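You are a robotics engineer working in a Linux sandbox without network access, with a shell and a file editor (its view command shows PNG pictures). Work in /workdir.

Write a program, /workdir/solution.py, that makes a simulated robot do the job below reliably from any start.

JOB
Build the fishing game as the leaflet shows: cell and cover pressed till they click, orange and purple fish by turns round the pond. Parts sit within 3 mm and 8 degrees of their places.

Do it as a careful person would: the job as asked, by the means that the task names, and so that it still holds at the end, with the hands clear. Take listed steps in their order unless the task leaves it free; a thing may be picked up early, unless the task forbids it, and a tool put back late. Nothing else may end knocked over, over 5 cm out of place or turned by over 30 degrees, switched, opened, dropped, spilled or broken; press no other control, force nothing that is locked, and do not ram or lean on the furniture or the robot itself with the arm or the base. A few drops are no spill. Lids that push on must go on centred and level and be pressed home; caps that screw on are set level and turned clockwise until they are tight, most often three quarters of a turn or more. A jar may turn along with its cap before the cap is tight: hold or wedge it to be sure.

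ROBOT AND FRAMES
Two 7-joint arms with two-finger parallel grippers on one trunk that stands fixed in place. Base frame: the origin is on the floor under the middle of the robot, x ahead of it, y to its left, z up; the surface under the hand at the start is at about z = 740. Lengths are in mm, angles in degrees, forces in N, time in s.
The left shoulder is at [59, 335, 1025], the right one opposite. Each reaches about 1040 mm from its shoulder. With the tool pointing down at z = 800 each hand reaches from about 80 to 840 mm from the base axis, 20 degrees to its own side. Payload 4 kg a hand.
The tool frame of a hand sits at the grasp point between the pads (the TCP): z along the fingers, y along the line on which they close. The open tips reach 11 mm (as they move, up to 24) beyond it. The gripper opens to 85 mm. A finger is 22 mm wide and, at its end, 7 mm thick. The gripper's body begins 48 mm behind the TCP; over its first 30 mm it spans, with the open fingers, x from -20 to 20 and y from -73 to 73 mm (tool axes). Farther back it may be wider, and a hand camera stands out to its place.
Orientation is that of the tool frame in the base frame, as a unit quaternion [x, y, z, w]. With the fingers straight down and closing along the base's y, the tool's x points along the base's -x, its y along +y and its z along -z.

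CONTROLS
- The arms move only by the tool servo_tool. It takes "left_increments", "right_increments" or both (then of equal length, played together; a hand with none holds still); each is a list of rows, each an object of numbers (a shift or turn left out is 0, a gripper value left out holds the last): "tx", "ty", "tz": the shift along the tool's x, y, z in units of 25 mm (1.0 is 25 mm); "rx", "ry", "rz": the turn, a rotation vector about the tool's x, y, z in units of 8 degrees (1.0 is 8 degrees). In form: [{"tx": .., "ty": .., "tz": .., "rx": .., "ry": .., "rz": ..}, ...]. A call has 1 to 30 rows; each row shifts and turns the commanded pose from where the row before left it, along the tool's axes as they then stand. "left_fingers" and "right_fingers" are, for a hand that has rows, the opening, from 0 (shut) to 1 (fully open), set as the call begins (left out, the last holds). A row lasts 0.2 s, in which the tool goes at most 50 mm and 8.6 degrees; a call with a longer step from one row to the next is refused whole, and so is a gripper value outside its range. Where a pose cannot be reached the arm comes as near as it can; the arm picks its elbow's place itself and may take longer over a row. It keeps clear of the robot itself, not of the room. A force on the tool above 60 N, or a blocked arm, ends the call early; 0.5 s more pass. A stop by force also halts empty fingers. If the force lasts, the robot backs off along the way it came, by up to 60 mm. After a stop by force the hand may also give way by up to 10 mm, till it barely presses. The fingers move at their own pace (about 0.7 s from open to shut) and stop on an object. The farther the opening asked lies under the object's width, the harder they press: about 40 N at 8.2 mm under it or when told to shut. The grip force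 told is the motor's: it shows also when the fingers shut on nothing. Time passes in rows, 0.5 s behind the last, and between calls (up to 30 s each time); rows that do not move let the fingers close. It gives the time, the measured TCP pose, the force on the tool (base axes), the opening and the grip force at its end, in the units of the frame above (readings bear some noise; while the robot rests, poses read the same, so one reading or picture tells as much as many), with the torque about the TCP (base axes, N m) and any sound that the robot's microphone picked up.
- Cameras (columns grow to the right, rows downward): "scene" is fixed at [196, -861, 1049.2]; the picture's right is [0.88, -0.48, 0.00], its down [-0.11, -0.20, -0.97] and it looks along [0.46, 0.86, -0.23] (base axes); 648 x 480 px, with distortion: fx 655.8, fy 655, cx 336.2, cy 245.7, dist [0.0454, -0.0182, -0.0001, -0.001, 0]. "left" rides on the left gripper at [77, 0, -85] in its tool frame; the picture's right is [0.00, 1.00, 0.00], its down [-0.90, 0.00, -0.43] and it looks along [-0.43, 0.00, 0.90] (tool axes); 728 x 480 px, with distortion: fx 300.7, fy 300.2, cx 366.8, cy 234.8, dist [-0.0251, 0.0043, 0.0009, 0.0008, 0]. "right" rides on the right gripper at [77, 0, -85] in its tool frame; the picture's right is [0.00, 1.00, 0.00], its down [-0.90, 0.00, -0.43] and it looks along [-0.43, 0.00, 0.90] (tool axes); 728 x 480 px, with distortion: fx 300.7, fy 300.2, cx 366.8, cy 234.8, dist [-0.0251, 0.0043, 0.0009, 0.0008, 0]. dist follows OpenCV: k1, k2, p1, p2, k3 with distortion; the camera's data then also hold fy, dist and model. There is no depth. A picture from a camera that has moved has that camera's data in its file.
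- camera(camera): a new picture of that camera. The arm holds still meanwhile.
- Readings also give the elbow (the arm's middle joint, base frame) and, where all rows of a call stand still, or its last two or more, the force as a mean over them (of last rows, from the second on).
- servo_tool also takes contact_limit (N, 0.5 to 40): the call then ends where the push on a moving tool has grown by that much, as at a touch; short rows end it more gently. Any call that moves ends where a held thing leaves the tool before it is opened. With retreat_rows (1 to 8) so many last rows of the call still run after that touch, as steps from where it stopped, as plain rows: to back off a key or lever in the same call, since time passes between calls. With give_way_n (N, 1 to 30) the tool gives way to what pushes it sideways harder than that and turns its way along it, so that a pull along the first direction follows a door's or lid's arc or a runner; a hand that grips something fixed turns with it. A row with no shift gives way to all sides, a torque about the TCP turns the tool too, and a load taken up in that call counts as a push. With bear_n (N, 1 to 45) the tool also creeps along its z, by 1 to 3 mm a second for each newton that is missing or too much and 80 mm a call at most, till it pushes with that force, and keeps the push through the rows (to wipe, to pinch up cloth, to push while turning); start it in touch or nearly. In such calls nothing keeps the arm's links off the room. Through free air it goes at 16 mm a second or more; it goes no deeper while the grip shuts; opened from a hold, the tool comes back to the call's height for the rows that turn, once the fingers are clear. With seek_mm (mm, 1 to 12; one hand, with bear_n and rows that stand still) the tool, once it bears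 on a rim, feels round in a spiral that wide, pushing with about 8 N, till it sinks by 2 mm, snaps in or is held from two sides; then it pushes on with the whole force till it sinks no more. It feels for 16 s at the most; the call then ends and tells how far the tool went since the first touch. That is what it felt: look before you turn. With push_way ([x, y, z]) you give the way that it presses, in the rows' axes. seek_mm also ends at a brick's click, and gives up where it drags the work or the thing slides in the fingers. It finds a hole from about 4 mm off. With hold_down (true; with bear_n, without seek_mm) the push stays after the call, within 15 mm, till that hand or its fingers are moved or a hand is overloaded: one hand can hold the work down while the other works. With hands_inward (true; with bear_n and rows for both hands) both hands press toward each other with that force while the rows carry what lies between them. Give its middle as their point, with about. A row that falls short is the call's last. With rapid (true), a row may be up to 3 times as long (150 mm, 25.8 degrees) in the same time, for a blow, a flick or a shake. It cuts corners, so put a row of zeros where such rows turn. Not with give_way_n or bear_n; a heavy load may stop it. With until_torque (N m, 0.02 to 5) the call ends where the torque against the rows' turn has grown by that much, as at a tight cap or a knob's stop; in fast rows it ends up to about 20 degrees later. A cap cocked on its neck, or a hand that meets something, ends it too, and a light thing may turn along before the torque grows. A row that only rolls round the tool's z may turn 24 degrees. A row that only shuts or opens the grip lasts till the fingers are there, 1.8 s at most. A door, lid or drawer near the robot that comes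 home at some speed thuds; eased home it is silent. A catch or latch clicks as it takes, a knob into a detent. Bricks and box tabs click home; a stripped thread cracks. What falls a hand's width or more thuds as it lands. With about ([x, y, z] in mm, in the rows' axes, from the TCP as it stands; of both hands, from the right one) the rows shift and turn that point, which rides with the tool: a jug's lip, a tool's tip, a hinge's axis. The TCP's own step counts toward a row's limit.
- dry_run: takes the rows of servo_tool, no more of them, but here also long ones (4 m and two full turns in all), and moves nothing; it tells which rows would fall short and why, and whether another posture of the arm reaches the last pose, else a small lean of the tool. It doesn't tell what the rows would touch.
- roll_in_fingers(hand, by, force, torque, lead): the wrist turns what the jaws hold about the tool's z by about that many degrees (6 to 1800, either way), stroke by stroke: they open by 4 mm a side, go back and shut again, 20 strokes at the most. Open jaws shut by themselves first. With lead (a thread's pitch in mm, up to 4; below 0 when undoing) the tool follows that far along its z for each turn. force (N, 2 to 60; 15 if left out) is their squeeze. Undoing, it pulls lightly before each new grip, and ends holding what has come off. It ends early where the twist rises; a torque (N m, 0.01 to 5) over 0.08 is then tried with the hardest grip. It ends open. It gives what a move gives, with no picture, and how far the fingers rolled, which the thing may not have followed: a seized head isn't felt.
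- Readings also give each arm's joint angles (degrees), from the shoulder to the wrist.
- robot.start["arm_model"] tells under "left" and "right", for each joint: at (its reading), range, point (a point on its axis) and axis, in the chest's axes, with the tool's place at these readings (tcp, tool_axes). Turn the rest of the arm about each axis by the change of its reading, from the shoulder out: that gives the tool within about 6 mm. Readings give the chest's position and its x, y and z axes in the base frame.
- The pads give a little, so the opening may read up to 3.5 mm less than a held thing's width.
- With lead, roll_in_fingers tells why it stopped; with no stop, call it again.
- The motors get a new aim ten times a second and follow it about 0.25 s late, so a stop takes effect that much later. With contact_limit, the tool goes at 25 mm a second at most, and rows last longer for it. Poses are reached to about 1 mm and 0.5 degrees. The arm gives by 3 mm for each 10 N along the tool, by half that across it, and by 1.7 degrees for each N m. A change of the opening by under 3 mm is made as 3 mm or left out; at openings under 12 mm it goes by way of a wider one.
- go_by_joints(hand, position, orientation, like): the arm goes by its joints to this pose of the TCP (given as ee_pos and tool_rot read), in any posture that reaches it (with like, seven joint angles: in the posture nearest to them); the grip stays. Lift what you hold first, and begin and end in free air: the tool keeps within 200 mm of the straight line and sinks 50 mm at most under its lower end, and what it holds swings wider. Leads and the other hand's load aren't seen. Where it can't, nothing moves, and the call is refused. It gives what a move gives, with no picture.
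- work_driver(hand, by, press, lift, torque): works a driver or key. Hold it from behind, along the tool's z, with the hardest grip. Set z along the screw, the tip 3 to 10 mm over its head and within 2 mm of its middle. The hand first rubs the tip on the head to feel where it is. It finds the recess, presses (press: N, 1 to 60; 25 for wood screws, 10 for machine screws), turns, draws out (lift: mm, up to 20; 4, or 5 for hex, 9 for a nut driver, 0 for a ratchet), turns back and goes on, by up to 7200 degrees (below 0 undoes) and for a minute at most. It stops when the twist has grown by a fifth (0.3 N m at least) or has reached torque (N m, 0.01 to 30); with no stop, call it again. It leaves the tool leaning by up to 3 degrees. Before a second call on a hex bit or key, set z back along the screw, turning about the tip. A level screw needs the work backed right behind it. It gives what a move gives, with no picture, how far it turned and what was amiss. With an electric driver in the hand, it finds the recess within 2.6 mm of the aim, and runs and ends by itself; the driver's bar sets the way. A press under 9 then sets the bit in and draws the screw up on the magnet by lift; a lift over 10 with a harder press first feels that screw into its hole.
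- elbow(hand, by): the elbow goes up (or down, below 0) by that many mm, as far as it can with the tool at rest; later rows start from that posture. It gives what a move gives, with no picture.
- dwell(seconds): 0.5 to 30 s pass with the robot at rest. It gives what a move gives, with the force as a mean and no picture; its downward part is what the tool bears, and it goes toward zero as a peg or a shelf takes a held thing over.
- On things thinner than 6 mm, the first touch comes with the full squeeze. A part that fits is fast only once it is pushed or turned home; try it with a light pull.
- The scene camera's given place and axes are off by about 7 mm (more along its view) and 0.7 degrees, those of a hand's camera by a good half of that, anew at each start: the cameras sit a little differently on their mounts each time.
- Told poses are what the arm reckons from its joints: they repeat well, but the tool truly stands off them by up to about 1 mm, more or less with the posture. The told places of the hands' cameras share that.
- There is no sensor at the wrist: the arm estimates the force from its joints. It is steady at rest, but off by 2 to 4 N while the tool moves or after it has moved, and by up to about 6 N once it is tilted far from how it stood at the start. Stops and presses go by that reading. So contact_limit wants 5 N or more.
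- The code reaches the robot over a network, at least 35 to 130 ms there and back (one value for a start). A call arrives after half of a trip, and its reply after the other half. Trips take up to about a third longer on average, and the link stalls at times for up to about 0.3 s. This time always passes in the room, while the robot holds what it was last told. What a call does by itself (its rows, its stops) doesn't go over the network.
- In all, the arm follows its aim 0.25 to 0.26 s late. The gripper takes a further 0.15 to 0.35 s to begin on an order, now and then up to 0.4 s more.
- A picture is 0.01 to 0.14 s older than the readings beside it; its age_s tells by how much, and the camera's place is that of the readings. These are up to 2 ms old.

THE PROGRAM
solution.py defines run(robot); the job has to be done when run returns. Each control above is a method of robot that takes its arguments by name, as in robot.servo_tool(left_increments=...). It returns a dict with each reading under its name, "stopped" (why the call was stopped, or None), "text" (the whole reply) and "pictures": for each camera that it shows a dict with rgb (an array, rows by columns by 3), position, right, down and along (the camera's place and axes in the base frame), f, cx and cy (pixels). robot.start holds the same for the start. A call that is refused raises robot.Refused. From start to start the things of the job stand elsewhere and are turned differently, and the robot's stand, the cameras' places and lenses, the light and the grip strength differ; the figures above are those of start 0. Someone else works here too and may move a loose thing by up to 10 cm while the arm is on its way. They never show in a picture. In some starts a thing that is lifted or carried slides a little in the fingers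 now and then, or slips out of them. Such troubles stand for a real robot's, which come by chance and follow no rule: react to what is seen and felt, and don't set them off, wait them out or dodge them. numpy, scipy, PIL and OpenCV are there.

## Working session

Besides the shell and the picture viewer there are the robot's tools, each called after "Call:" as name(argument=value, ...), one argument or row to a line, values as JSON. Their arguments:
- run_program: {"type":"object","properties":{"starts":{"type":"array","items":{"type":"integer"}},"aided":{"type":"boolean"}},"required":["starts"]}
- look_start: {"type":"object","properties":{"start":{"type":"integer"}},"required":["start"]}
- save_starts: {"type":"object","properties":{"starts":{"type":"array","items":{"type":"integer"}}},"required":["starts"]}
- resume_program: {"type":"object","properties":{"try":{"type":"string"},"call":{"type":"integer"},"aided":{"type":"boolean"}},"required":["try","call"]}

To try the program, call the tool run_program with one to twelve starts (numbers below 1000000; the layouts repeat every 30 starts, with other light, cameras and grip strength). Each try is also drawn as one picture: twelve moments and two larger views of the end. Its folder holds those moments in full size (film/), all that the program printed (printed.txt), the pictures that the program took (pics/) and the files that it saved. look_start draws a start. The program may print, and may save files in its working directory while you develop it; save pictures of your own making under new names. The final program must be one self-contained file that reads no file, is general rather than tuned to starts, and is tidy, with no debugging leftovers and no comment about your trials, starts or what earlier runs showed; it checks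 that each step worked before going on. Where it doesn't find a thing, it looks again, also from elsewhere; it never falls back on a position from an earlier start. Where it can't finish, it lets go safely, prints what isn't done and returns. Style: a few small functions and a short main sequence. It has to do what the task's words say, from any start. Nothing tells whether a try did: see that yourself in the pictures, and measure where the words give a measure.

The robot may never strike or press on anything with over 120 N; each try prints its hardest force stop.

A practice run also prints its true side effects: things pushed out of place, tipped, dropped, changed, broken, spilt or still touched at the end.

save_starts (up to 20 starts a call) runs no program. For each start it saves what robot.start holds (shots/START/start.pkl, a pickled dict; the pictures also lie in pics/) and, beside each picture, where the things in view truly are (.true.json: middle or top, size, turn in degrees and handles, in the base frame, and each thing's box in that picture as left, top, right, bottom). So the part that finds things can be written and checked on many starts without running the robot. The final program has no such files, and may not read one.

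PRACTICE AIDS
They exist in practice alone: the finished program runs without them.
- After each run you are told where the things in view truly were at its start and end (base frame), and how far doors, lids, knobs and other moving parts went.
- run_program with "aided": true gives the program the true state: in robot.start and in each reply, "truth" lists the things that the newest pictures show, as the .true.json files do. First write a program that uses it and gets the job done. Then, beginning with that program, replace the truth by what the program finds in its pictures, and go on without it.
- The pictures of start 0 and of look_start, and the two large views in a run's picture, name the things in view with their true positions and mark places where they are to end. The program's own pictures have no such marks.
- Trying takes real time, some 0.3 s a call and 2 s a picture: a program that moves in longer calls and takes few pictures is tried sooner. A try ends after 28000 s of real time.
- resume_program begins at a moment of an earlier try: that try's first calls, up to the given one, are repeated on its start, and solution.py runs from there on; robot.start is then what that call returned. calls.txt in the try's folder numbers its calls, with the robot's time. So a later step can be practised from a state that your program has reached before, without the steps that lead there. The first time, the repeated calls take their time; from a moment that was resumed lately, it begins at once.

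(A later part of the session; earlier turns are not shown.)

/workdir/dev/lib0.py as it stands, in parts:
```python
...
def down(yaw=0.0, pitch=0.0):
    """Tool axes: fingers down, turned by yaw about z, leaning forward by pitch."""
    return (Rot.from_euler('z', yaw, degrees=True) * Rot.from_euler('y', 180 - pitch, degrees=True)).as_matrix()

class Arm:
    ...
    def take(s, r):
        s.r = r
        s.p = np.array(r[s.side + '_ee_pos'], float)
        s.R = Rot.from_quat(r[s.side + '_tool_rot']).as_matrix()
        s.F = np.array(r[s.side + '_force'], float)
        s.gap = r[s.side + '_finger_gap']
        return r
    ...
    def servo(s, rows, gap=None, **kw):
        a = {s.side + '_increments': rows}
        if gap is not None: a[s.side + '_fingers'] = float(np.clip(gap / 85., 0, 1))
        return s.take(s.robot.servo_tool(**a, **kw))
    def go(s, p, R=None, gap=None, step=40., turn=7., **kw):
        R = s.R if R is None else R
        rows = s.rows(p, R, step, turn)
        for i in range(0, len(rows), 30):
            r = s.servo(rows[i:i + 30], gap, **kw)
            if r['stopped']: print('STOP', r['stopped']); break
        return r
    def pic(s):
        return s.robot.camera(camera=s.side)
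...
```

View /workdir/v/a.png

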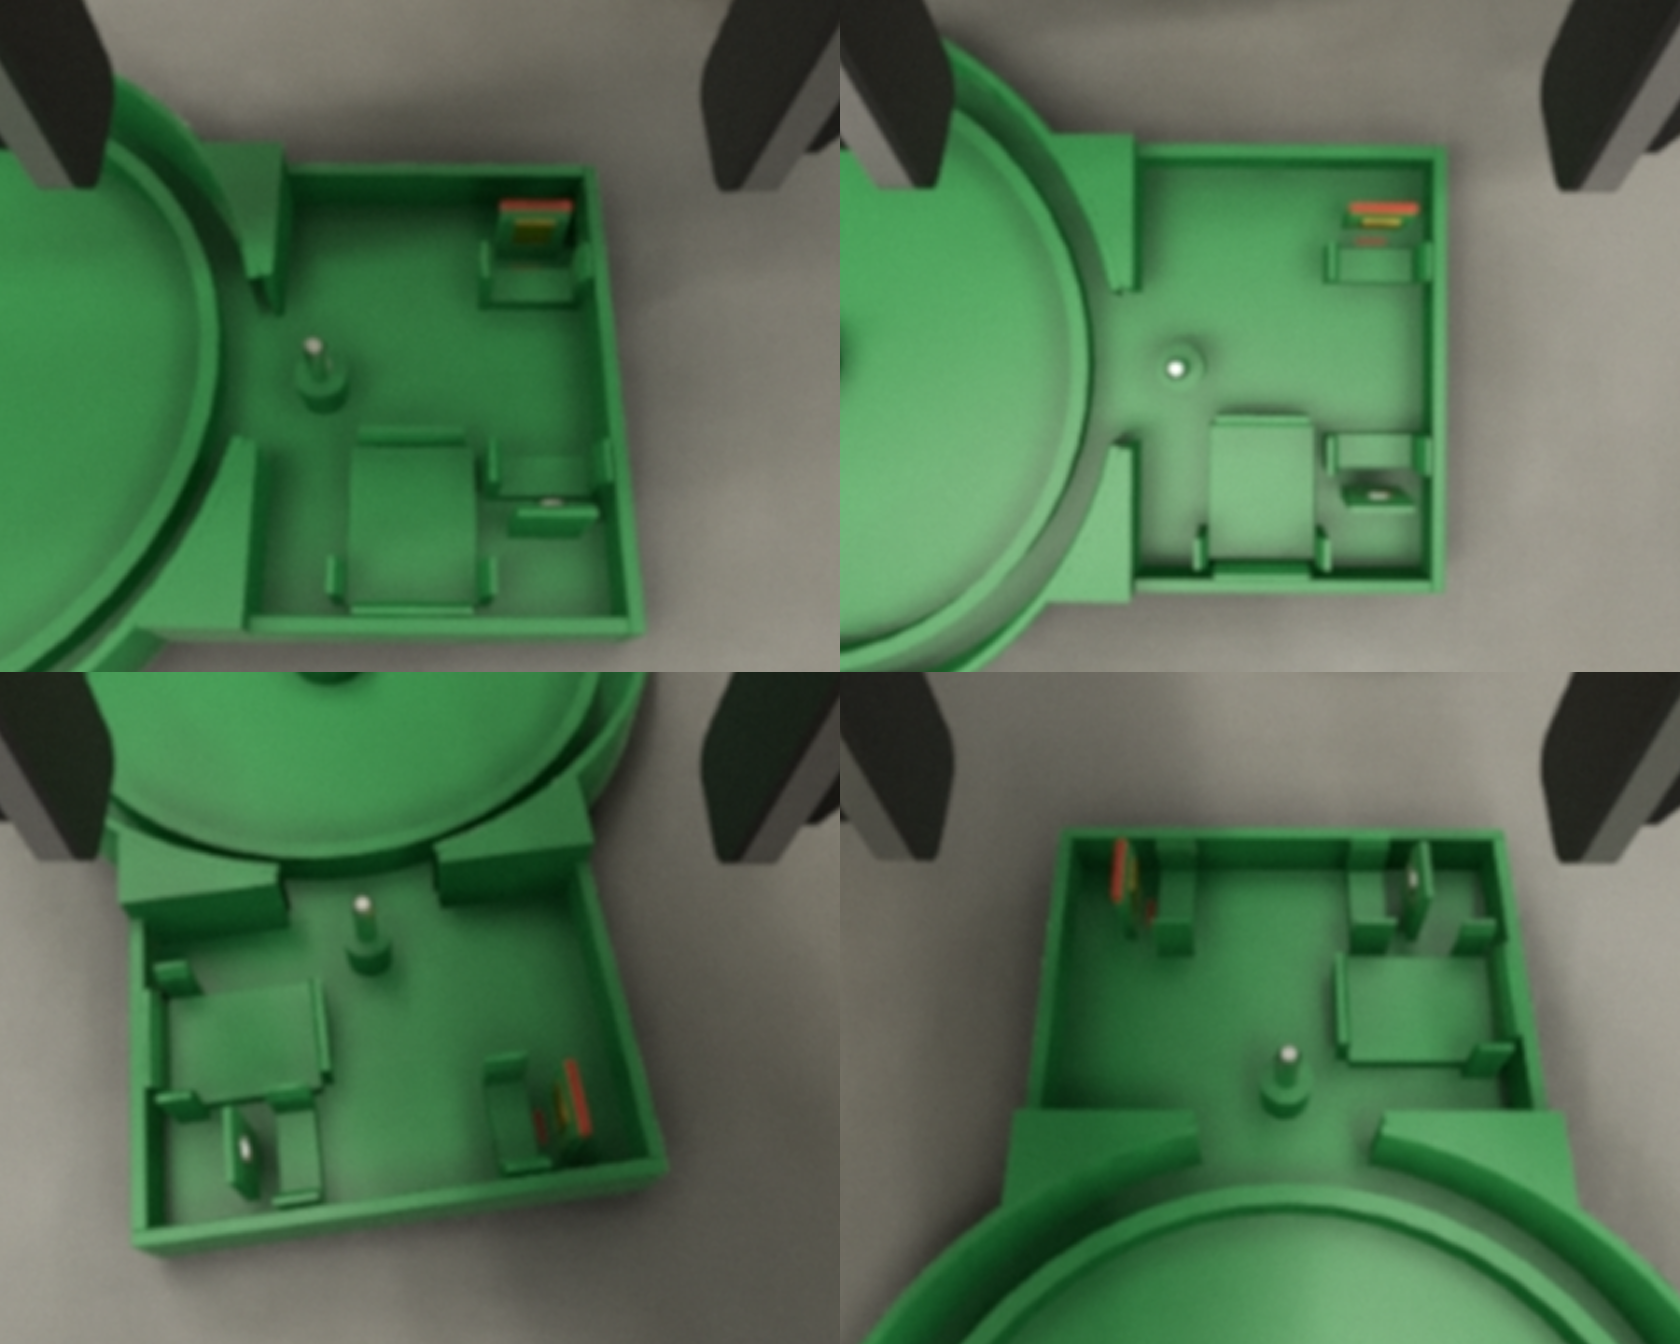

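View /workdir/v/b.png

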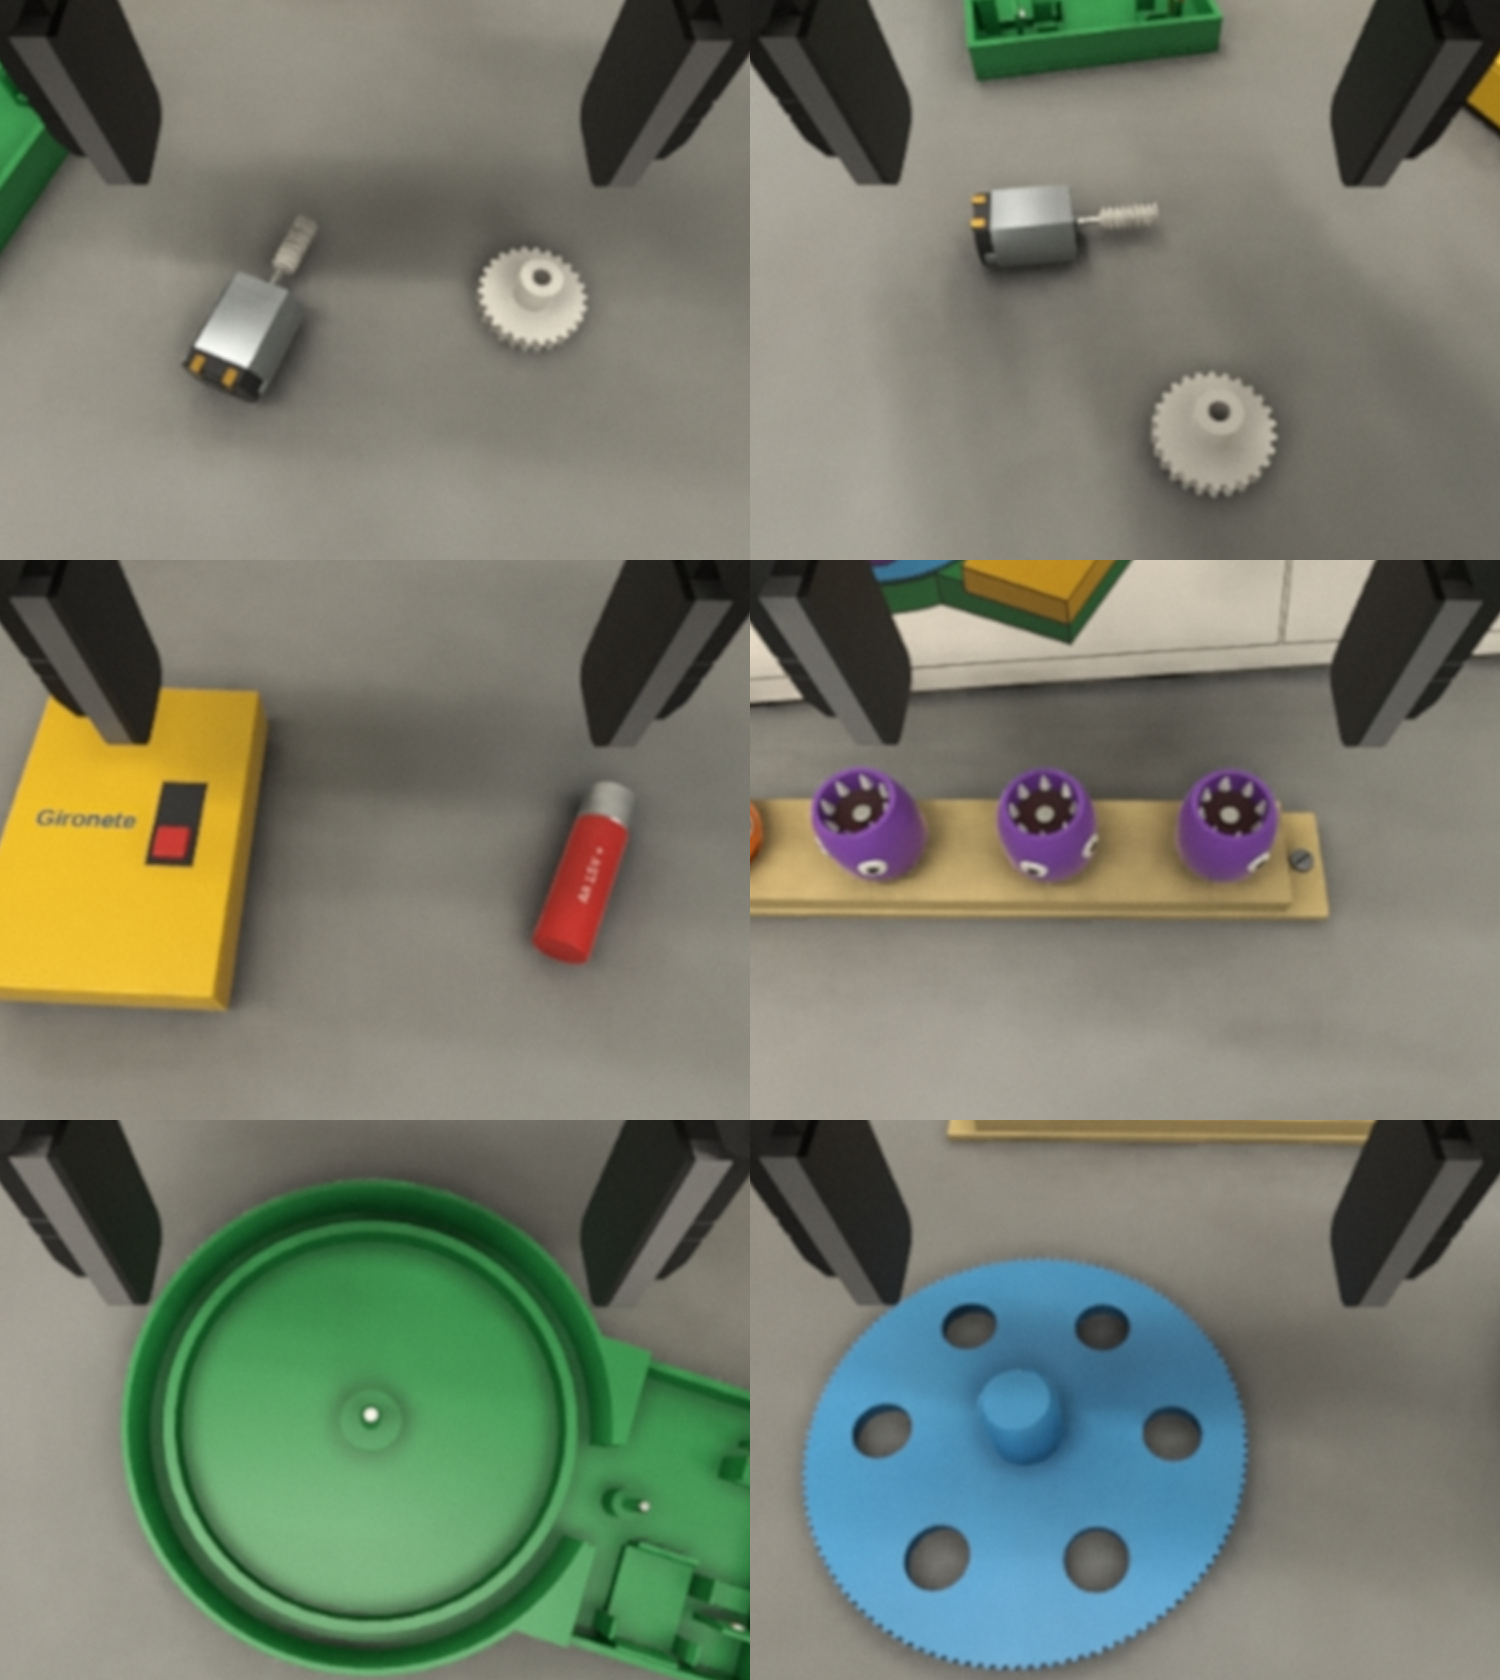

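```bash
cd /workdir; python3 -c "
import pickle,cv2,numpy as np
for i in range(30):
    s=pickle.load(open(f'shots/{i}/start.pkl','rb'))
    o=[]
    for c in ['right','left']:
        im=s['pictures'][c]['rgb']; g=im.astype(np.float32).mean(2)
        gx=np.hypot(cv2.Sobel(g,cv2.CV_32F,1,0),cv2.Sobel(g,cv2.CV_32F,0,1))/8
        rng=cv2.dilate(g,np.ones((9,9)))-cv2.erode(g,np.ones((9,9)))
        m=(rng>90)&(gx==cv2.dilate(gx,np.ones((3,3))))
        o+=[np.median(gx[m]/rng[m]), np.std((g-cv2.GaussianBlur(g,(0,0),2))[10:60,100:600]), *im[10:60,100:600].mean((0,1))]
    print(i,' '.join('%6.2f'%x for x in o), s['pictures']['right']['f'],s['pictures']['right']['cx'],s['pictures']['left']['f'],s['pictures']['left']['dist'][0])
"; cat runs/003_start0/printed.txt | tail -3
```

```text
0   0.33   0.71 141.63 138.81 128.69   0.33   1.74 158.40 148.13 134.73 300.7 366.8 300.7 -0.0251
1   0.29   2.23 172.07 165.72 151.47   0.34   0.65 193.43 180.18 160.38 300.7 366.8 300.7 -0.0251
2   0.31   1.28 179.59 174.64 170.59   0.33   0.61 179.66 171.17 160.08 300.7 366.8 300.7 -0.0251
3   0.29   1.99 165.88 162.09 150.34   0.37   0.60 177.86 170.99 160.06 300.7 366.8 300.7 -0.0251
4   0.31   1.35 171.87 167.44 159.75   0.31   1.06 180.83 180.47 170.36 300.7 366.8 300.7 -0.0251
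5   0.33   1.07 156.85 157.13 159.79   0.33   2.85 162.37 154.47 152.59 300.7 366.8 300.7 -0.0251
6   0.30   1.42 125.27 125.80 121.67   0.34   0.65 192.81 189.10 179.92 300.7 366.8 300.7 -0.0251
7   0.34   0.60 145.98 139.48 125.53   0.35   0.74 151.96 142.04 126.20 300.7 366.8 300.7 -0.0251
8   0.34   0.63 177.45 164.11 152.47   0.31   1.06 198.30 190.83 179.48 300.7 366.8 300.7 -0.0251
9   0.33   1.92 151.88 143.96 135.60   0.36   0.59 154.59 149.90 142.35 300.7 366.8 300.7 -0.0251
10   0.32   1.52 173.34 174.91 170.14   0.30   1.09 172.95 176.75 170.45 300.7 366.8 300.7 -0.0251
11   0.35   0.69 134.96 134.85 128.40   0.34   0.61 138.71 138.75 130.15 300.7 366.8 300.7 -0.0251
12   0.30   1.32 173.27 175.87 168.76   0.32   1.13 172.16 174.64 171.27 300.7 366.8 300.7 -0.0251
13   0.35   0.64 150.87 147.69 133.44   0.31   1.80 162.38 154.95 138.87 300.7 366.8 300.7 -0.0251
14   0.35   0.69 186.53 179.82 168.08   0.29   1.45 181.23 178.66 170.83 300.7 366.8 300.7 -0.0251
15   0.34   0.94 149.85 149.28 137.42   0.31   0.81 190.42 182.94 165.22 300.7 366.8 300.7 -0.0251
16   0.33   0.81 141.02 138.35 136.00   0.33   0.78 155.31 154.97 154.23 300.7 366.8 300.7 -0.0251
17   0.31   0.85 170.90 168.43 160.43   0.37   0.69 158.60 151.59 142.15 300.7 366.8 300.7 -0.0251
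18   0.33   1.91 172.92 169.16 155.51   0.32   0.81 185.50 195.71 192.03 300.7 366.8 300.7 -0.0251
19   0.33   0.76 181.06 174.54 162.13   0.32   1.32 212.11 203.82 190.04 300.7 366.8 300.7 -0.0251
20   0.34   1.06 158.30 150.10 136.33   0.34   1.11 151.19 144.24 131.69 300.7 366.8 300.7 -0.0251
21   0.29   1.99 173.52 162.58 154.08   0.32   1.97 166.79 159.60 151.25 300.7 366.8 300.7 -0.0251
22   0.33   1.54 147.95 146.03 137.77   0.31   1.96 155.31 152.51 142.86 300.7 366.8 300.7 -0.0251
23   0.30   1.37 145.19 143.04 134.61   0.33   1.16 142.74 139.06 127.91 300.7 366.8 300.7 -0.0251
24   0.37   0.64 147.06 148.65 146.41   0.30   1.51 189.91 186.46 181.36 300.7 366.8 300.7 -0.0251
25   0.31   1.28 171.73 161.40 144.59   0.29   2.23 189.00 177.49 156.14 300.7 366.8 300.7 -0.0251
26   0.34   0.65 171.38 170.01 166.54   0.32   0.82 152.84 149.63 149.10 300.7 366.8 300.7 -0.0251
27   0.31   4.64 166.85 165.71 151.34   0.30   1.83 177.91 169.48 151.88 300.7 366.8 300.7 -0.0251
28   0.33   1.16 154.00 152.30 144.36   0.32   0.71 193.38 186.34 180.56 300.7 366.8 300.7 -0.0251
29   0.31   2.10 152.36 152.71 148.34   0.31   0.84 175.25 168.96 159.01 300.7 366.8 300.7 -0.0251
cover  [ 678. -381.  809.] ['right']
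fish  [736.8 -54.1 811.1] ['right']
disc  [586.3  99.6 828.7] ['right']
```

```bash
cd /workdir; cat dev/lib0.py > solution.py; cat >> solution.py <<'EOF'

def run(robot):
    R = Arm(robot, 'right'); L = Arm(robot, 'left')
    T = {t['name']: t for t in robot.start['truth']}
    r = L.go([480, 300, 1050], down())
    R.take(r)
    def show(tag): print(tag, R.p, np.round(Rot.from_matrix(down().T @ R.R).as_rotvec(degrees=True), 1), R.r['right_joint angles'], R.F, R.r['time'])
    R.go([450, -100, 900], down()); show('go')
    for i in range(2): R.servo([{}]); show('still')
    R.go([450, -100, 900], down()); show('again')
    R.servo([{}]); show('still')
    for i in range(3): R.servo([{'tx': 0.3 / 25}]); show('tiny')
    R.go([550, -200, 850], down(), step=20); show('go slow')
    for i in range(1): R.servo([{}]); show('still')
    out = []
    def shot(name, target, dist, yaw, pitch, gap=None):
        Rm = down(yaw, pitch)
        al = Rm @ np.array([-0.4292, 0, 0.9032])
        p = np.asarray(target, float) - dist * al - Rm @ np.array([77, 0, -85.])
        R.go(p, Rm, gap)
        R.servo([{}, {}])
        r = R.pic(); R.take(r)
        print(name, np.round(R.p - p, 1), np.round(Rot.from_matrix(Rm.T @ R.R).as_rotvec(degrees=True), 1), R.r['right_joint angles'], R.gap)
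        out.append((name, r['pictures']['right'], R.p, R.R, R.gap))
    def up(): R.go(R.p + [0, 0, 50])
    tub = T['game tub']; a = np.radians(tub['yaw']); ex = np.array([np.cos(a), np.sin(a), 0]); y0 = tub['yaw'] + 90
    box = np.array(tub['centre']) + 70 * ex - [0, 0, 5]; pond = np.array(tub['centre']) - 30 * ex - [0, 0, 5]
    for g in (85, 60, 40, 25, 12, 0):
        shot(f'fing{g}', [420, -50, 740], 200, 0, 0, g)
    R.servo([{}], 85)
    for yaw, pitch, d in [(0, 0, 140), (0, -25, 150), (0, 25, 135), (-45, 0, 140), (-90, 0, 140), (-90, -25, 150), (-90, 25, 150), (-135, 0, 140), (-180, 0, 140), (-180, 25, 140), (-225, 0, 140), (-270, 0, 140), (-270, 25, 135)]:
        shot(f'box_{yaw}_{pitch}', box, d, y0 + yaw, pitch)
    up()
    for yaw, pitch, d in [(-270, 0, 200), (-180, 0, 200), (-90, 0, 200), (0, 0, 200), (0, -25, 200), (0, 30, 200)]:
        shot(f'pond_{yaw}_{pitch}', pond + 15 * ex, d, y0 + yaw, pitch)
    for n, off in [('game motor', 0), ('drive gear', 0), ('red cell', 90), ('motor cover', 90)]:
        up()
        t = T[n]; y = 0 if 'gear' in n else t['yaw'] + off
        for yaw, pitch, d in [(0, 0, 135), (0, -25, 150), (0, 35, 135), (-90, 35, 135), (-90, 0, 135), (-180, 10, 135)]:
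            shot(f'{n.split()[1]}_{yaw}_{pitch}', t['centre'], d + (15 if 'cover' in n else 0), y + yaw, pitch)
    up(); R.go([650, -100, 880], down(0, 10))
    for yaw, pitch, d in [(0, 10, 140), (0, 40, 150), (30, 25, 140)]:
        shot(f'fish_{yaw}_{pitch}', [730, -36, 762], d, yaw, pitch)
    up()
    for yaw, pitch, d in [(0, 0, 180), (30, -20, 220), (20, 40, 190), (-60, 10, 180)]:
        shot(f'disc_{yaw}_{pitch}', T['pond disc']['centre'], d, yaw, pitch)
    pickle.dump(out, open('explore.pkl', 'wb'))
EOF
```

```text
(no output)
```

Call:
run_program(
  starts=[24],
  aided=true,
)

```text
start 24: the program crashed; ended at 16 s after 14 calls; force stops 0; side effects: none; picture: runs/004_start24/film.png
truly, at the start (base frame, mm): game tub middle [573.0, -121.0, 755.0], turned -105.0 degrees; game motor middle [584.0, -285.0, 748.0], turned -11.0 degrees; drive gear middle [447.0, -228.0, 747.0], turned -54.0 degrees; pond disc middle [627.0, 94.0, 754.0], turned -93.0 degrees; orange fish middle [730.0, 140.0, 759.0], turned -140.0 degrees; purple fish middle [730.0, 8.0, 759.0], turned -115.0 degrees; orange fish middle [730.0, 96.0, 759.0], turned -90.0 degrees; purple fish middle [730.0, -36.0, 759.0], turned -65.0 degrees; orange fish middle [730.0, 52.0, 759.0], turned -40.0 degrees; purple fish middle [730.0, -80.0, 759.0], turned -15.0 degrees; red cell middle [453.0, -295.0, 747.0], turned -122.0 degrees; motor cover middle [647.0, -358.0, 750.0], turned -87.0 degrees; black lever middle [575.0, 289.0, 763.0], turned -90.0 degrees; white plunger middle [575.0, 340.0, 757.0], turned 90.0 degrees; labelled cover middle [675.0, 315.0, 754.0], turned -90.0 degrees; open housing middle [615.0, 480.0, 754.0], turned -90.0 degrees
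truly, at the end (base frame, mm): game tub middle [573.0, -121.0, 755.0], turned -105.0 degrees; game motor middle [584.0, -285.0, 748.0], turned -11.0 degrees; drive gear middle [447.0, -228.0, 747.0], turned -54.0 degrees; pond disc middle [627.0, 94.0, 754.0], turned -93.0 degrees; orange fish middle [730.0, 140.0, 759.0], turned -140.0 degrees; purple fish middle [730.0, 8.0, 759.0], turned -115.0 degrees; orange fish middle [730.0, 96.0, 759.0], turned -90.0 degrees; purple fish middle [730.0, -36.0, 759.0], turned -65.0 degrees; orange fish middle [730.0, 52.0, 759.0], turned -40.0 degrees; purple fish middle [730.0, -80.0, 759.0], turned -15.0 degrees; red cell middle [453.0, -295.0, 747.0], turned -122.0 degrees; motor cover middle [647.0, -358.0, 750.0], turned -87.0 degrees; black lever middle [575.0, 289.0, 763.0], turned -90.0 degrees; white plunger middle [575.0, 340.0, 757.0], turned 90.0 degrees; labelled cover middle [675.0, 315.0, 754.0], turned -90.0 degrees; open housing middle [615.0, 480.0, 754.0], turned -90.0 degrees
go [ 450.7 -100.6  900.2] [ 0.  -0.1  0. ] [-3.4, 40.2, -55.1, 96.7, 36.6, 62.8, 117.1] [ 0.2 -0.6 -1.5] 4.0
still [ 450.7 -100.1  900.5] [ 0.  -0.1  0. ] [-3.3, 40.2, -55.1, 96.6, 36.6, 62.9, 117.0] [ 0.3 -0.3 -1.8] 5.5
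still [ 450.7 -100.1  900.4] [ 0.  -0.1  0. ] [-3.3, 40.2, -55.1, 96.6, 36.6, 62.9, 117.1] [ 0.1 -0.3 -1.7] 6.3
again [ 449.7 -100.1  899.3] [ 0.  -0.1  0. ] [-3.2, 40.2, -55.0, 96.9, 36.6, 62.7, 116.9] [ 0.8 -0.3 -1.2] 7.0
still [ 449.8 -100.1  899.4] [ 0.  -0.1  0. ] [-3.3, 40.2, -55.1, 96.9, 36.6, 62.7, 116.9] [ 0.9 -0.5 -1.4] 7.8
tiny [ 449.7 -100.1  899.4] [ 0.  -0.1  0. ] [-3.3, 40.2, -55.1, 96.9, 36.6, 62.7, 116.9] [ 0.9 -0.5 -1.2] 8.5
tiny [448.6 -99.8 899.3] [ 0.  -0.1  0. ] [-3.2, 40.1, -55.1, 97.0, 36.6, 62.6, 116.8] [ 1.7 -0.4 -0.9] 9.3
tiny [448.7 -99.8 899.3] [ 0.  -0.1  0. ] [-3.2, 40.1, -55.1, 97.0, 36.6, 62.6, 116.8] [ 1.9 -0.3 -1. ] 10.1
go slow [ 549.7 -199.9  849.5] [-0.1  0.2  0.1] [-13.6, 49.7, -51.2, 88.8, 41.8, 62.4, 132.1] [-0.3  1.  -0.5] 12.2
still [ 550.1 -200.   849.6] [0.  0.1 0.1] [-13.5, 49.6, -51.1, 88.8, 41.9, 62.3, 132.0] [-0.4  1.3 -0.6] 12.9
Traceback (most recent call last):
  File "solution.py", line 77, in run
    shot(f'fing{g}', [420, -50, 740], 200, 0, 0, g)
    ~~~~^^^^^^^^^^^^^^^^^^^^^^^^^^^^^^^^^^^^^^^^^^^
  File "solution.py", line 70, in shot
    r = R.pic(); R.take(r)
                 ~~~~~~^^^
  File "solution.py", line 14, in take
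    s.p = np.array(r[s.side + '_ee_pos'], float)
                   ~^^^^^^^^^^^^^^^^^^^^
KeyError: 'right_ee_pos'
```

```bash
cd /workdir; sed -i 's/r = R.pic(); R.take(r)/r = R.pic()/' solution.py; cp solution.py dev/explore2.py
```

```text
(no output)
```

Call:
run_program(
  starts=[24],
  aided=true,
)

```text
start 24: the program ran to its end; ended at 211 s after 188 calls; force stops 0; side effects: none; picture: runs/005_start24/film.png
truly, at the start (base frame, mm): game tub middle [573.0, -121.0, 755.0], turned -105.0 degrees; game motor middle [584.0, -285.0, 748.0], turned -11.0 degrees; drive gear middle [447.0, -228.0, 747.0], turned -54.0 degrees; pond disc middle [627.0, 94.0, 754.0], turned -93.0 degrees; orange fish middle [730.0, 140.0, 759.0], turned -140.0 degrees; purple fish middle [730.0, 8.0, 759.0], turned -115.0 degrees; orange fish middle [730.0, 96.0, 759.0], turned -90.0 degrees; purple fish middle [730.0, -36.0, 759.0], turned -65.0 degrees; orange fish middle [730.0, 52.0, 759.0], turned -40.0 degrees; purple fish middle [730.0, -80.0, 759.0], turned -15.0 degrees; red cell middle [453.0, -295.0, 747.0], turned -122.0 degrees; motor cover middle [647.0, -358.0, 750.0], turned -87.0 degrees; black lever middle [575.0, 289.0, 763.0], turned -90.0 degrees; white plunger middle [575.0, 340.0, 757.0], turned 90.0 degrees; labelled cover middle [675.0, 315.0, 754.0], turned -90.0 degrees; open housing middle [615.0, 480.0, 754.0], turned -90.0 degrees
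truly, at the end (base frame, mm): game tub middle [573.0, -121.0, 755.0], turned -105.0 degrees; game motor middle [584.0, -285.0, 748.0], turned -11.0 degrees; drive gear middle [447.0, -228.0, 747.0], turned -54.0 degrees; pond disc middle [627.0, 94.0, 754.0], turned -93.0 degrees; orange fish middle [730.0, 140.0, 759.0], turned -140.0 degrees; purple fish middle [730.0, 8.0, 759.0], turned -115.0 degrees; orange fish middle [730.0, 96.0, 759.0], turned -90.0 degrees; purple fish middle [730.0, -36.0, 759.0], turned -65.0 degrees; orange fish middle [730.0, 52.0, 759.0], turned -40.0 degrees; purple fish middle [730.0, -80.0, 759.0], turned -15.0 degrees; red cell middle [453.0, -295.0, 747.0], turned -122.0 degrees; motor cover middle [647.0, -358.0, 750.0], turned -87.0 degrees; black lever middle [575.0, 289.0, 763.0], turned -90.0 degrees; labelled cover middle [675.0, 315.0, 754.0], turned -90.0 degrees; white plunger middle [575.0, 340.0, 757.0], turned 90.0 degrees; fishing game leaflet middle [893.0, -85.0, 873.0], turned -95.0 degrees
3.8, 80.3, -39.2, 69.9, 13.5] 85.1
gear_0_0 [-0.2 -0.1  0.3] [0.  0.1 0. ] [58.3, 63.2, 77.7, 112.8, -68.4, 69.6, -132.5] 85.1
gear_0_-25 [ 0.6 -0.3  0.1] [-0.2 -0.2 -0. ] [43.0, 70.5, 70.5, 83.1, -54.1, 95.2, -147.7] 85.1
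gear_0_35 [3.4 0.1 0.3] [ 0.1  4.9 -0.1] [70.7, 59.1, 74.2, 144.8, -119.9, 50.3, -89.6] 85.1
gear_-90_35 [-0.7  0.2 -0.2] [ 0.1 -0.2 -0. ] [44.6, 48.3, 12.7, 100.0, -156.9, -55.8, -141.4] 85.1
gear_-90_0 [ 0.2 -1.  -0. ] [-0.   0.2  0.2] [-1.3, 37.1, -18.5, 115.2, -158.2, -30.9, -122.7] 85.1
gear_-180_10 [ 3.4 -6.8 -1. ] [ -1.6   2.4 -22.7] [10.2, 38.2, -4.9, 108.9, -176.4, -40.5, -174.3] 85.1
cell_0_0 [-0.7  0.6  0.2] [-0.   0.3  0.3] [-21.6, 42.8, -36.9, 112.1, -139.7, -38.7, -73.1] 85.1
cell_0_-25 [ 0.6  0.9 -0.1] [ 0.  -0.2  0.1] [-29.9, 59.3, -45.6, 86.5, -155.1, -69.1, -51.3] 85.1
cell_0_35 [ 0.2 -0.4  0. ] [-0.1  0.3  0. ] [70.5, 54.9, 62.6, 141.2, -131.2, 21.8, -112.2] 85.1
cell_-90_35 [-0.6  0.3  0.2] [-0.6 -0.  -0.1] [29.4, 51.5, 13.2, 90.8, -167.3, -66.4, -148.3] 85.1
cell_-90_0 [-0.1 -0.1  0.1] [0.3 0.  0.3] [-7.6, 35.6, -14.3, 117.4, -163.1, -29.1, -141.2] 85.1
cell_-180_10 [  0.6 -12.4  -1.5] [ -3.5   3.9 -44.3] [-1.9, 36.9, -7.0, 112.3, -175.6, -36.2, -175.2] 85.1
cover_0_0 [-0.5  0.1 -0.5] [-0.1  0.3  0.3] [-24.2, 63.2, -50.2, 68.2, -132.9, -69.0, -22.9] 85.1
cover_0_-25 [-2.8  0.5 -1.1] [ 0.2 -3.4 -0.1] [-3.2, 83.5, -44.7, 6.4, -134.8, -113.5, 2.1] 85.1
cover_0_35 [ 0.6 -0.4  0.2] [0.  0.3 0.2] [-32.0, 48.5, -38.7, 115.8, -54.9, -23.3, -105.6] 85.1
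cover_-90_35 [-0.4  0.2  0.6] [ 0.1  0.1 -0.1] [0.1, 63.0, -34.5, 70.4, -115.4, -80.9, -136.6] 85.1
cover_-90_0 [ 0.  -0.1 -0.3] [-0.4 -0.3 -0.2] [-26.8, 62.1, -51.1, 72.2, -131.4, -67.1, -113.6] 85.1
cover_-180_10 [-0.2 -1.3 -0.3] [ 0.4 -0.1 -1.5] [-4.5, 58.3, -4.5, 58.4, -175.5, -73.6, -175.3] 85.1
fish_0_10 [-0.2  0.5  0.7] [ 0.2  0.  -0.1] [15.1, 71.9, -42.1, 36.4, -133.0, -72.8, -40.3] 85.1
fish_0_40 [-0.  -0.4  0.1] [-0.1 -0.1  0. ] [33.3, 51.8, 0.4, 87.7, -103.8, -20.8, -101.9] 85.1
fish_30_25 [-0.1  0.4 -0. ] [ 0.1 -0.1  0.2] [0.0, 65.6, -51.9, 69.7, -115.4, -44.9, -31.0] 85.1
disc_0_0 [ 0.6  0.3 -0.1] [-0.1  0.  -0.1] [29.1, 74.6, -49.6, 24.3, -132.8, -89.0, -47.3] 85.1
disc_30_-20 [-17.5 -10.5 -29.6] [ -4.7 -16.8  24.8] [35.1, 80.1, -50.1, 4.2, -131.7, -99.8, -33.8] 85.1
disc_20_40 [ 0.1 -0.2 -0.1] [ 0.1  0.2 -0. ] [24.7, 51.2, -33.6, 101.4, -74.0, -38.4, -113.2] 85.1
disc_-60_10 [-0.4 -0.4  0.4] [-0.2  0.2 -0.2] [37.4, 75.9, -39.1, 17.7, -132.9, -93.0, -108.0] 85.1
```

```bash
cd /workdir; sed -n 11,45p runs/005_start24/printed.txt; python3 -c "
import pickle,cv2,numpy as np
o=pickle.load(open('runs/005_start24/explore.pkl','rb'))
D={n:p['rgb'][:,:,::-1] for n,p,*_ in o}
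ims=[cv2.convertScaleAbs(D[f'fing{g}'],alpha=1.6)[200:] for g in (85,60,40,25,12,0)]
cv2.imwrite('v/a.png',np.vstack([np.hstack(ims[i:i+2]) for i in (0,2,4)]))
def L(n): return cv2.resize(D[n][165:305,287:447],None,fx=3,fy=3,interpolation=cv2.INTER_CUBIC)[::-1,::-1]
cv2.imwrite('v/b.png',np.vstack([np.hstack([L(f'{k}_{v}') for v in ('0_-25','0_35','-90_35','-180_10')]) for k in ('motor','gear','cell')]))
"
```

```text
fing85 [-0.2 -0.6  0.2] [0.  0.1 0. ] [7.6, 44.5, -49.4, 101.8, 41.3, 53.7, 105.0] 85.1
fing60 [-0.3  0.4  0.2] [0.  0.1 0. ] [7.8, 44.6, -49.4, 101.7, 41.3, 53.7, 105.0] 60.4
fing40 [0.7 0.6 0.2] [0.  0.1 0. ] [7.7, 44.6, -49.4, 101.6, 41.3, 53.8, 105.1] 40.5
fing25 [-0.1 -0.1  0.1] [ 0.  -0.3  0. ] [7.9, 44.3, -49.2, 102.1, 41.7, 53.3, 104.5] 25.3
fing12 [ 0.  -0.1  0.1] [0.  0.1 0. ] [7.7, 44.6, -49.4, 101.7, 41.3, 53.7, 105.1] 12.3
fing0 [ 0.  -0.1  0.1] [0.  0.1 0. ] [7.7, 44.6, -49.4, 101.7, 41.3, 53.7, 105.1] 0.0
box_0_0 [-0.9 -0.6  0.1] [-0.  -0.1 -0.1] [-9.2, 54.7, -44.2, 87.0, 43.2, 56.3, 117.5] 85.1
box_0_-25 [0.7 0.3 0.3] [-0.1 -0.3  0. ] [-7.0, 71.7, -47.7, 51.2, 30.1, 90.5, 137.4] 85.1
box_0_25 [ 0.  -0.4  0.1] [ 0.3  0.1 -0. ] [17.7, 39.9, -10.7, 113.0, 72.3, 23.8, 73.5] 85.1
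box_-45_0 [-0.1  0.3  0.2] [0.1 0.2 0. ] [-2.7, 48.9, -28.5, 89.2, 28.1, 49.3, 83.8] 85.1
box_-90_0 [ 0.4  0.2 -0.8] [-0.2  0.3 -0. ] [3.8, 45.2, -16.8, 92.8, 16.9, 44.3, 47.1] 85.1
box_-90_-25 [-0.1 -0.3  0.7] [ 0.1 -0.2 -0.2] [-26.0, 49.4, -37.6, 103.9, 7.8, 27.2, 69.4] 85.1
box_-90_25 [ 0.2  0.2 -0.3] [-0.   0.3  0.4] [24.3, 55.2, -6.1, 70.9, 23.7, 73.4, 35.3] 85.1
box_-135_0 [ 0.2 -0.1  0.5] [ 0.1 -0.2 -0.1] [12.0, 43.2, -5.2, 94.2, 5.1, 43.1, 10.5] 85.1
box_-180_0 [-0.1  0.1 -0.3] [-0.  -0.3 -0.1] [21.1, 43.2, 7.0, 94.2, -7.2, 43.4, -25.8] 85.1
box_-180_25 [-0.6 -0.1  0.1] [0.  0.5 0. ] [10.6, 59.2, 2.2, 62.3, -11.8, 81.4, -20.1] 85.1
box_-225_0 [ 0.8 -0.   0.8] [-0.3 -0.3 -0.1] [28.5, 44.9, 18.1, 91.9, -18.0, 46.4, -62.7] 85.1
box_-270_0 [ 0.  -0.1  0.1] [0.3 0.1 0.2] [35.3, 47.7, 30.2, 90.3, -28.9, 49.6, -99.6] 85.1
box_-270_25 [-0.3  0.5 -0.3] [-0.2 -0.1  0.1] [6.9, 43.0, 7.6, 103.3, -51.6, 38.6, -64.1] 85.1
pond_-270_0 [ 0.1  0.  -0.4] [ 0.1 -0.3  0.1] [39.1, 46.5, 30.6, 79.8, -25.4, 60.3, -108.8] 85.1
pond_-180_0 [ 0.4 -0.2  0.6] [-0.3 -0.2  0.1] [26.9, 46.0, 7.8, 75.2, -6.3, 59.7, -33.2] 85.1
pond_-90_0 [-0.3  0.7 -0.5] [ 0.1 -0.1 -0.3] [16.0, 47.0, -15.3, 75.3, 12.9, 59.6, 42.0] 85.1
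pond_0_0 [-0.   0.2  0.2] [-0.2 -0.1  0.2] [4.4, 50.0, -37.5, 78.2, 31.8, 62.2, 118.2] 85.1
pond_0_-25 [-0.4 -0.1 -0.5] [ 0.4 -0.4 -0.2] [6.4, 72.1, -40.2, 32.4, 22.0, 101.3, 138.0] 85.1
pond_0_30 [-0.1  0.4  0.8] [0.3 0.3 0.3] [42.5, 36.6, 1.7, 110.6, 58.2, 27.9, 72.1] 85.1
motor_0_0 [ 0.5  0.4 -1.3] [ 0.1 -0.1 -0.2] [-11.3, 52.0, -28.4, 83.7, 28.8, 51.6, 143.2] 85.1
motor_0_-25 [ 0.4 -0.   0.1] [-0.1  0.1  0. ] [-7.0, 71.0, -27.4, 41.6, 17.7, 94.9, 158.3] 85.1
motor_0_35 [-0.1  0.2  0.1] [-0.   0.3 -0.2] [41.8, 46.4, 41.4, 125.5, 37.1, -20.5, 111.5] 85.1
motor_-90_35 [ 0.4 -0.4  0.1] [-0.2  0.1  0.2] [40.8, 63.5, 40.1, 72.1, -4.4, 68.0, 66.4] 85.1
motor_-90_0 [ 0.   0.4 -0.2] [ 0.2 -0.  -0.1] [15.9, 47.0, 22.0, 90.3, -22.0, 47.2, 94.1] 85.1
motor_-180_10 [ 0.4 -0.7 -0.2] [ 0.2 -0.2  0.2] [26.1, 56.5, 43.8, 80.3, -39.2, 69.9, 13.5] 85.1
gear_0_0 [-0.2 -0.1  0.3] [0.  0.1 0. ] [58.3, 63.2, 77.7, 112.8, -68.4, 69.6, -132.5] 85.1
gear_0_-25 [ 0.6 -0.3  0.1] [-0.2 -0.2 -0. ] [43.0, 70.5, 70.5, 83.1, -54.1, 95.2, -147.7] 85.1
gear_0_35 [3.4 0.1 0.3] [ 0.1  4.9 -0.1] [70.7, 59.1, 74.2, 144.8, -119.9, 50.3, -89.6] 85.1
gear_-90_35 [-0.7  0.2 -0.2] [ 0.1 -0.2 -0. ] [44.6, 48.3, 12.7, 100.0, -156.9, -55.8, -141.4] 85.1
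```

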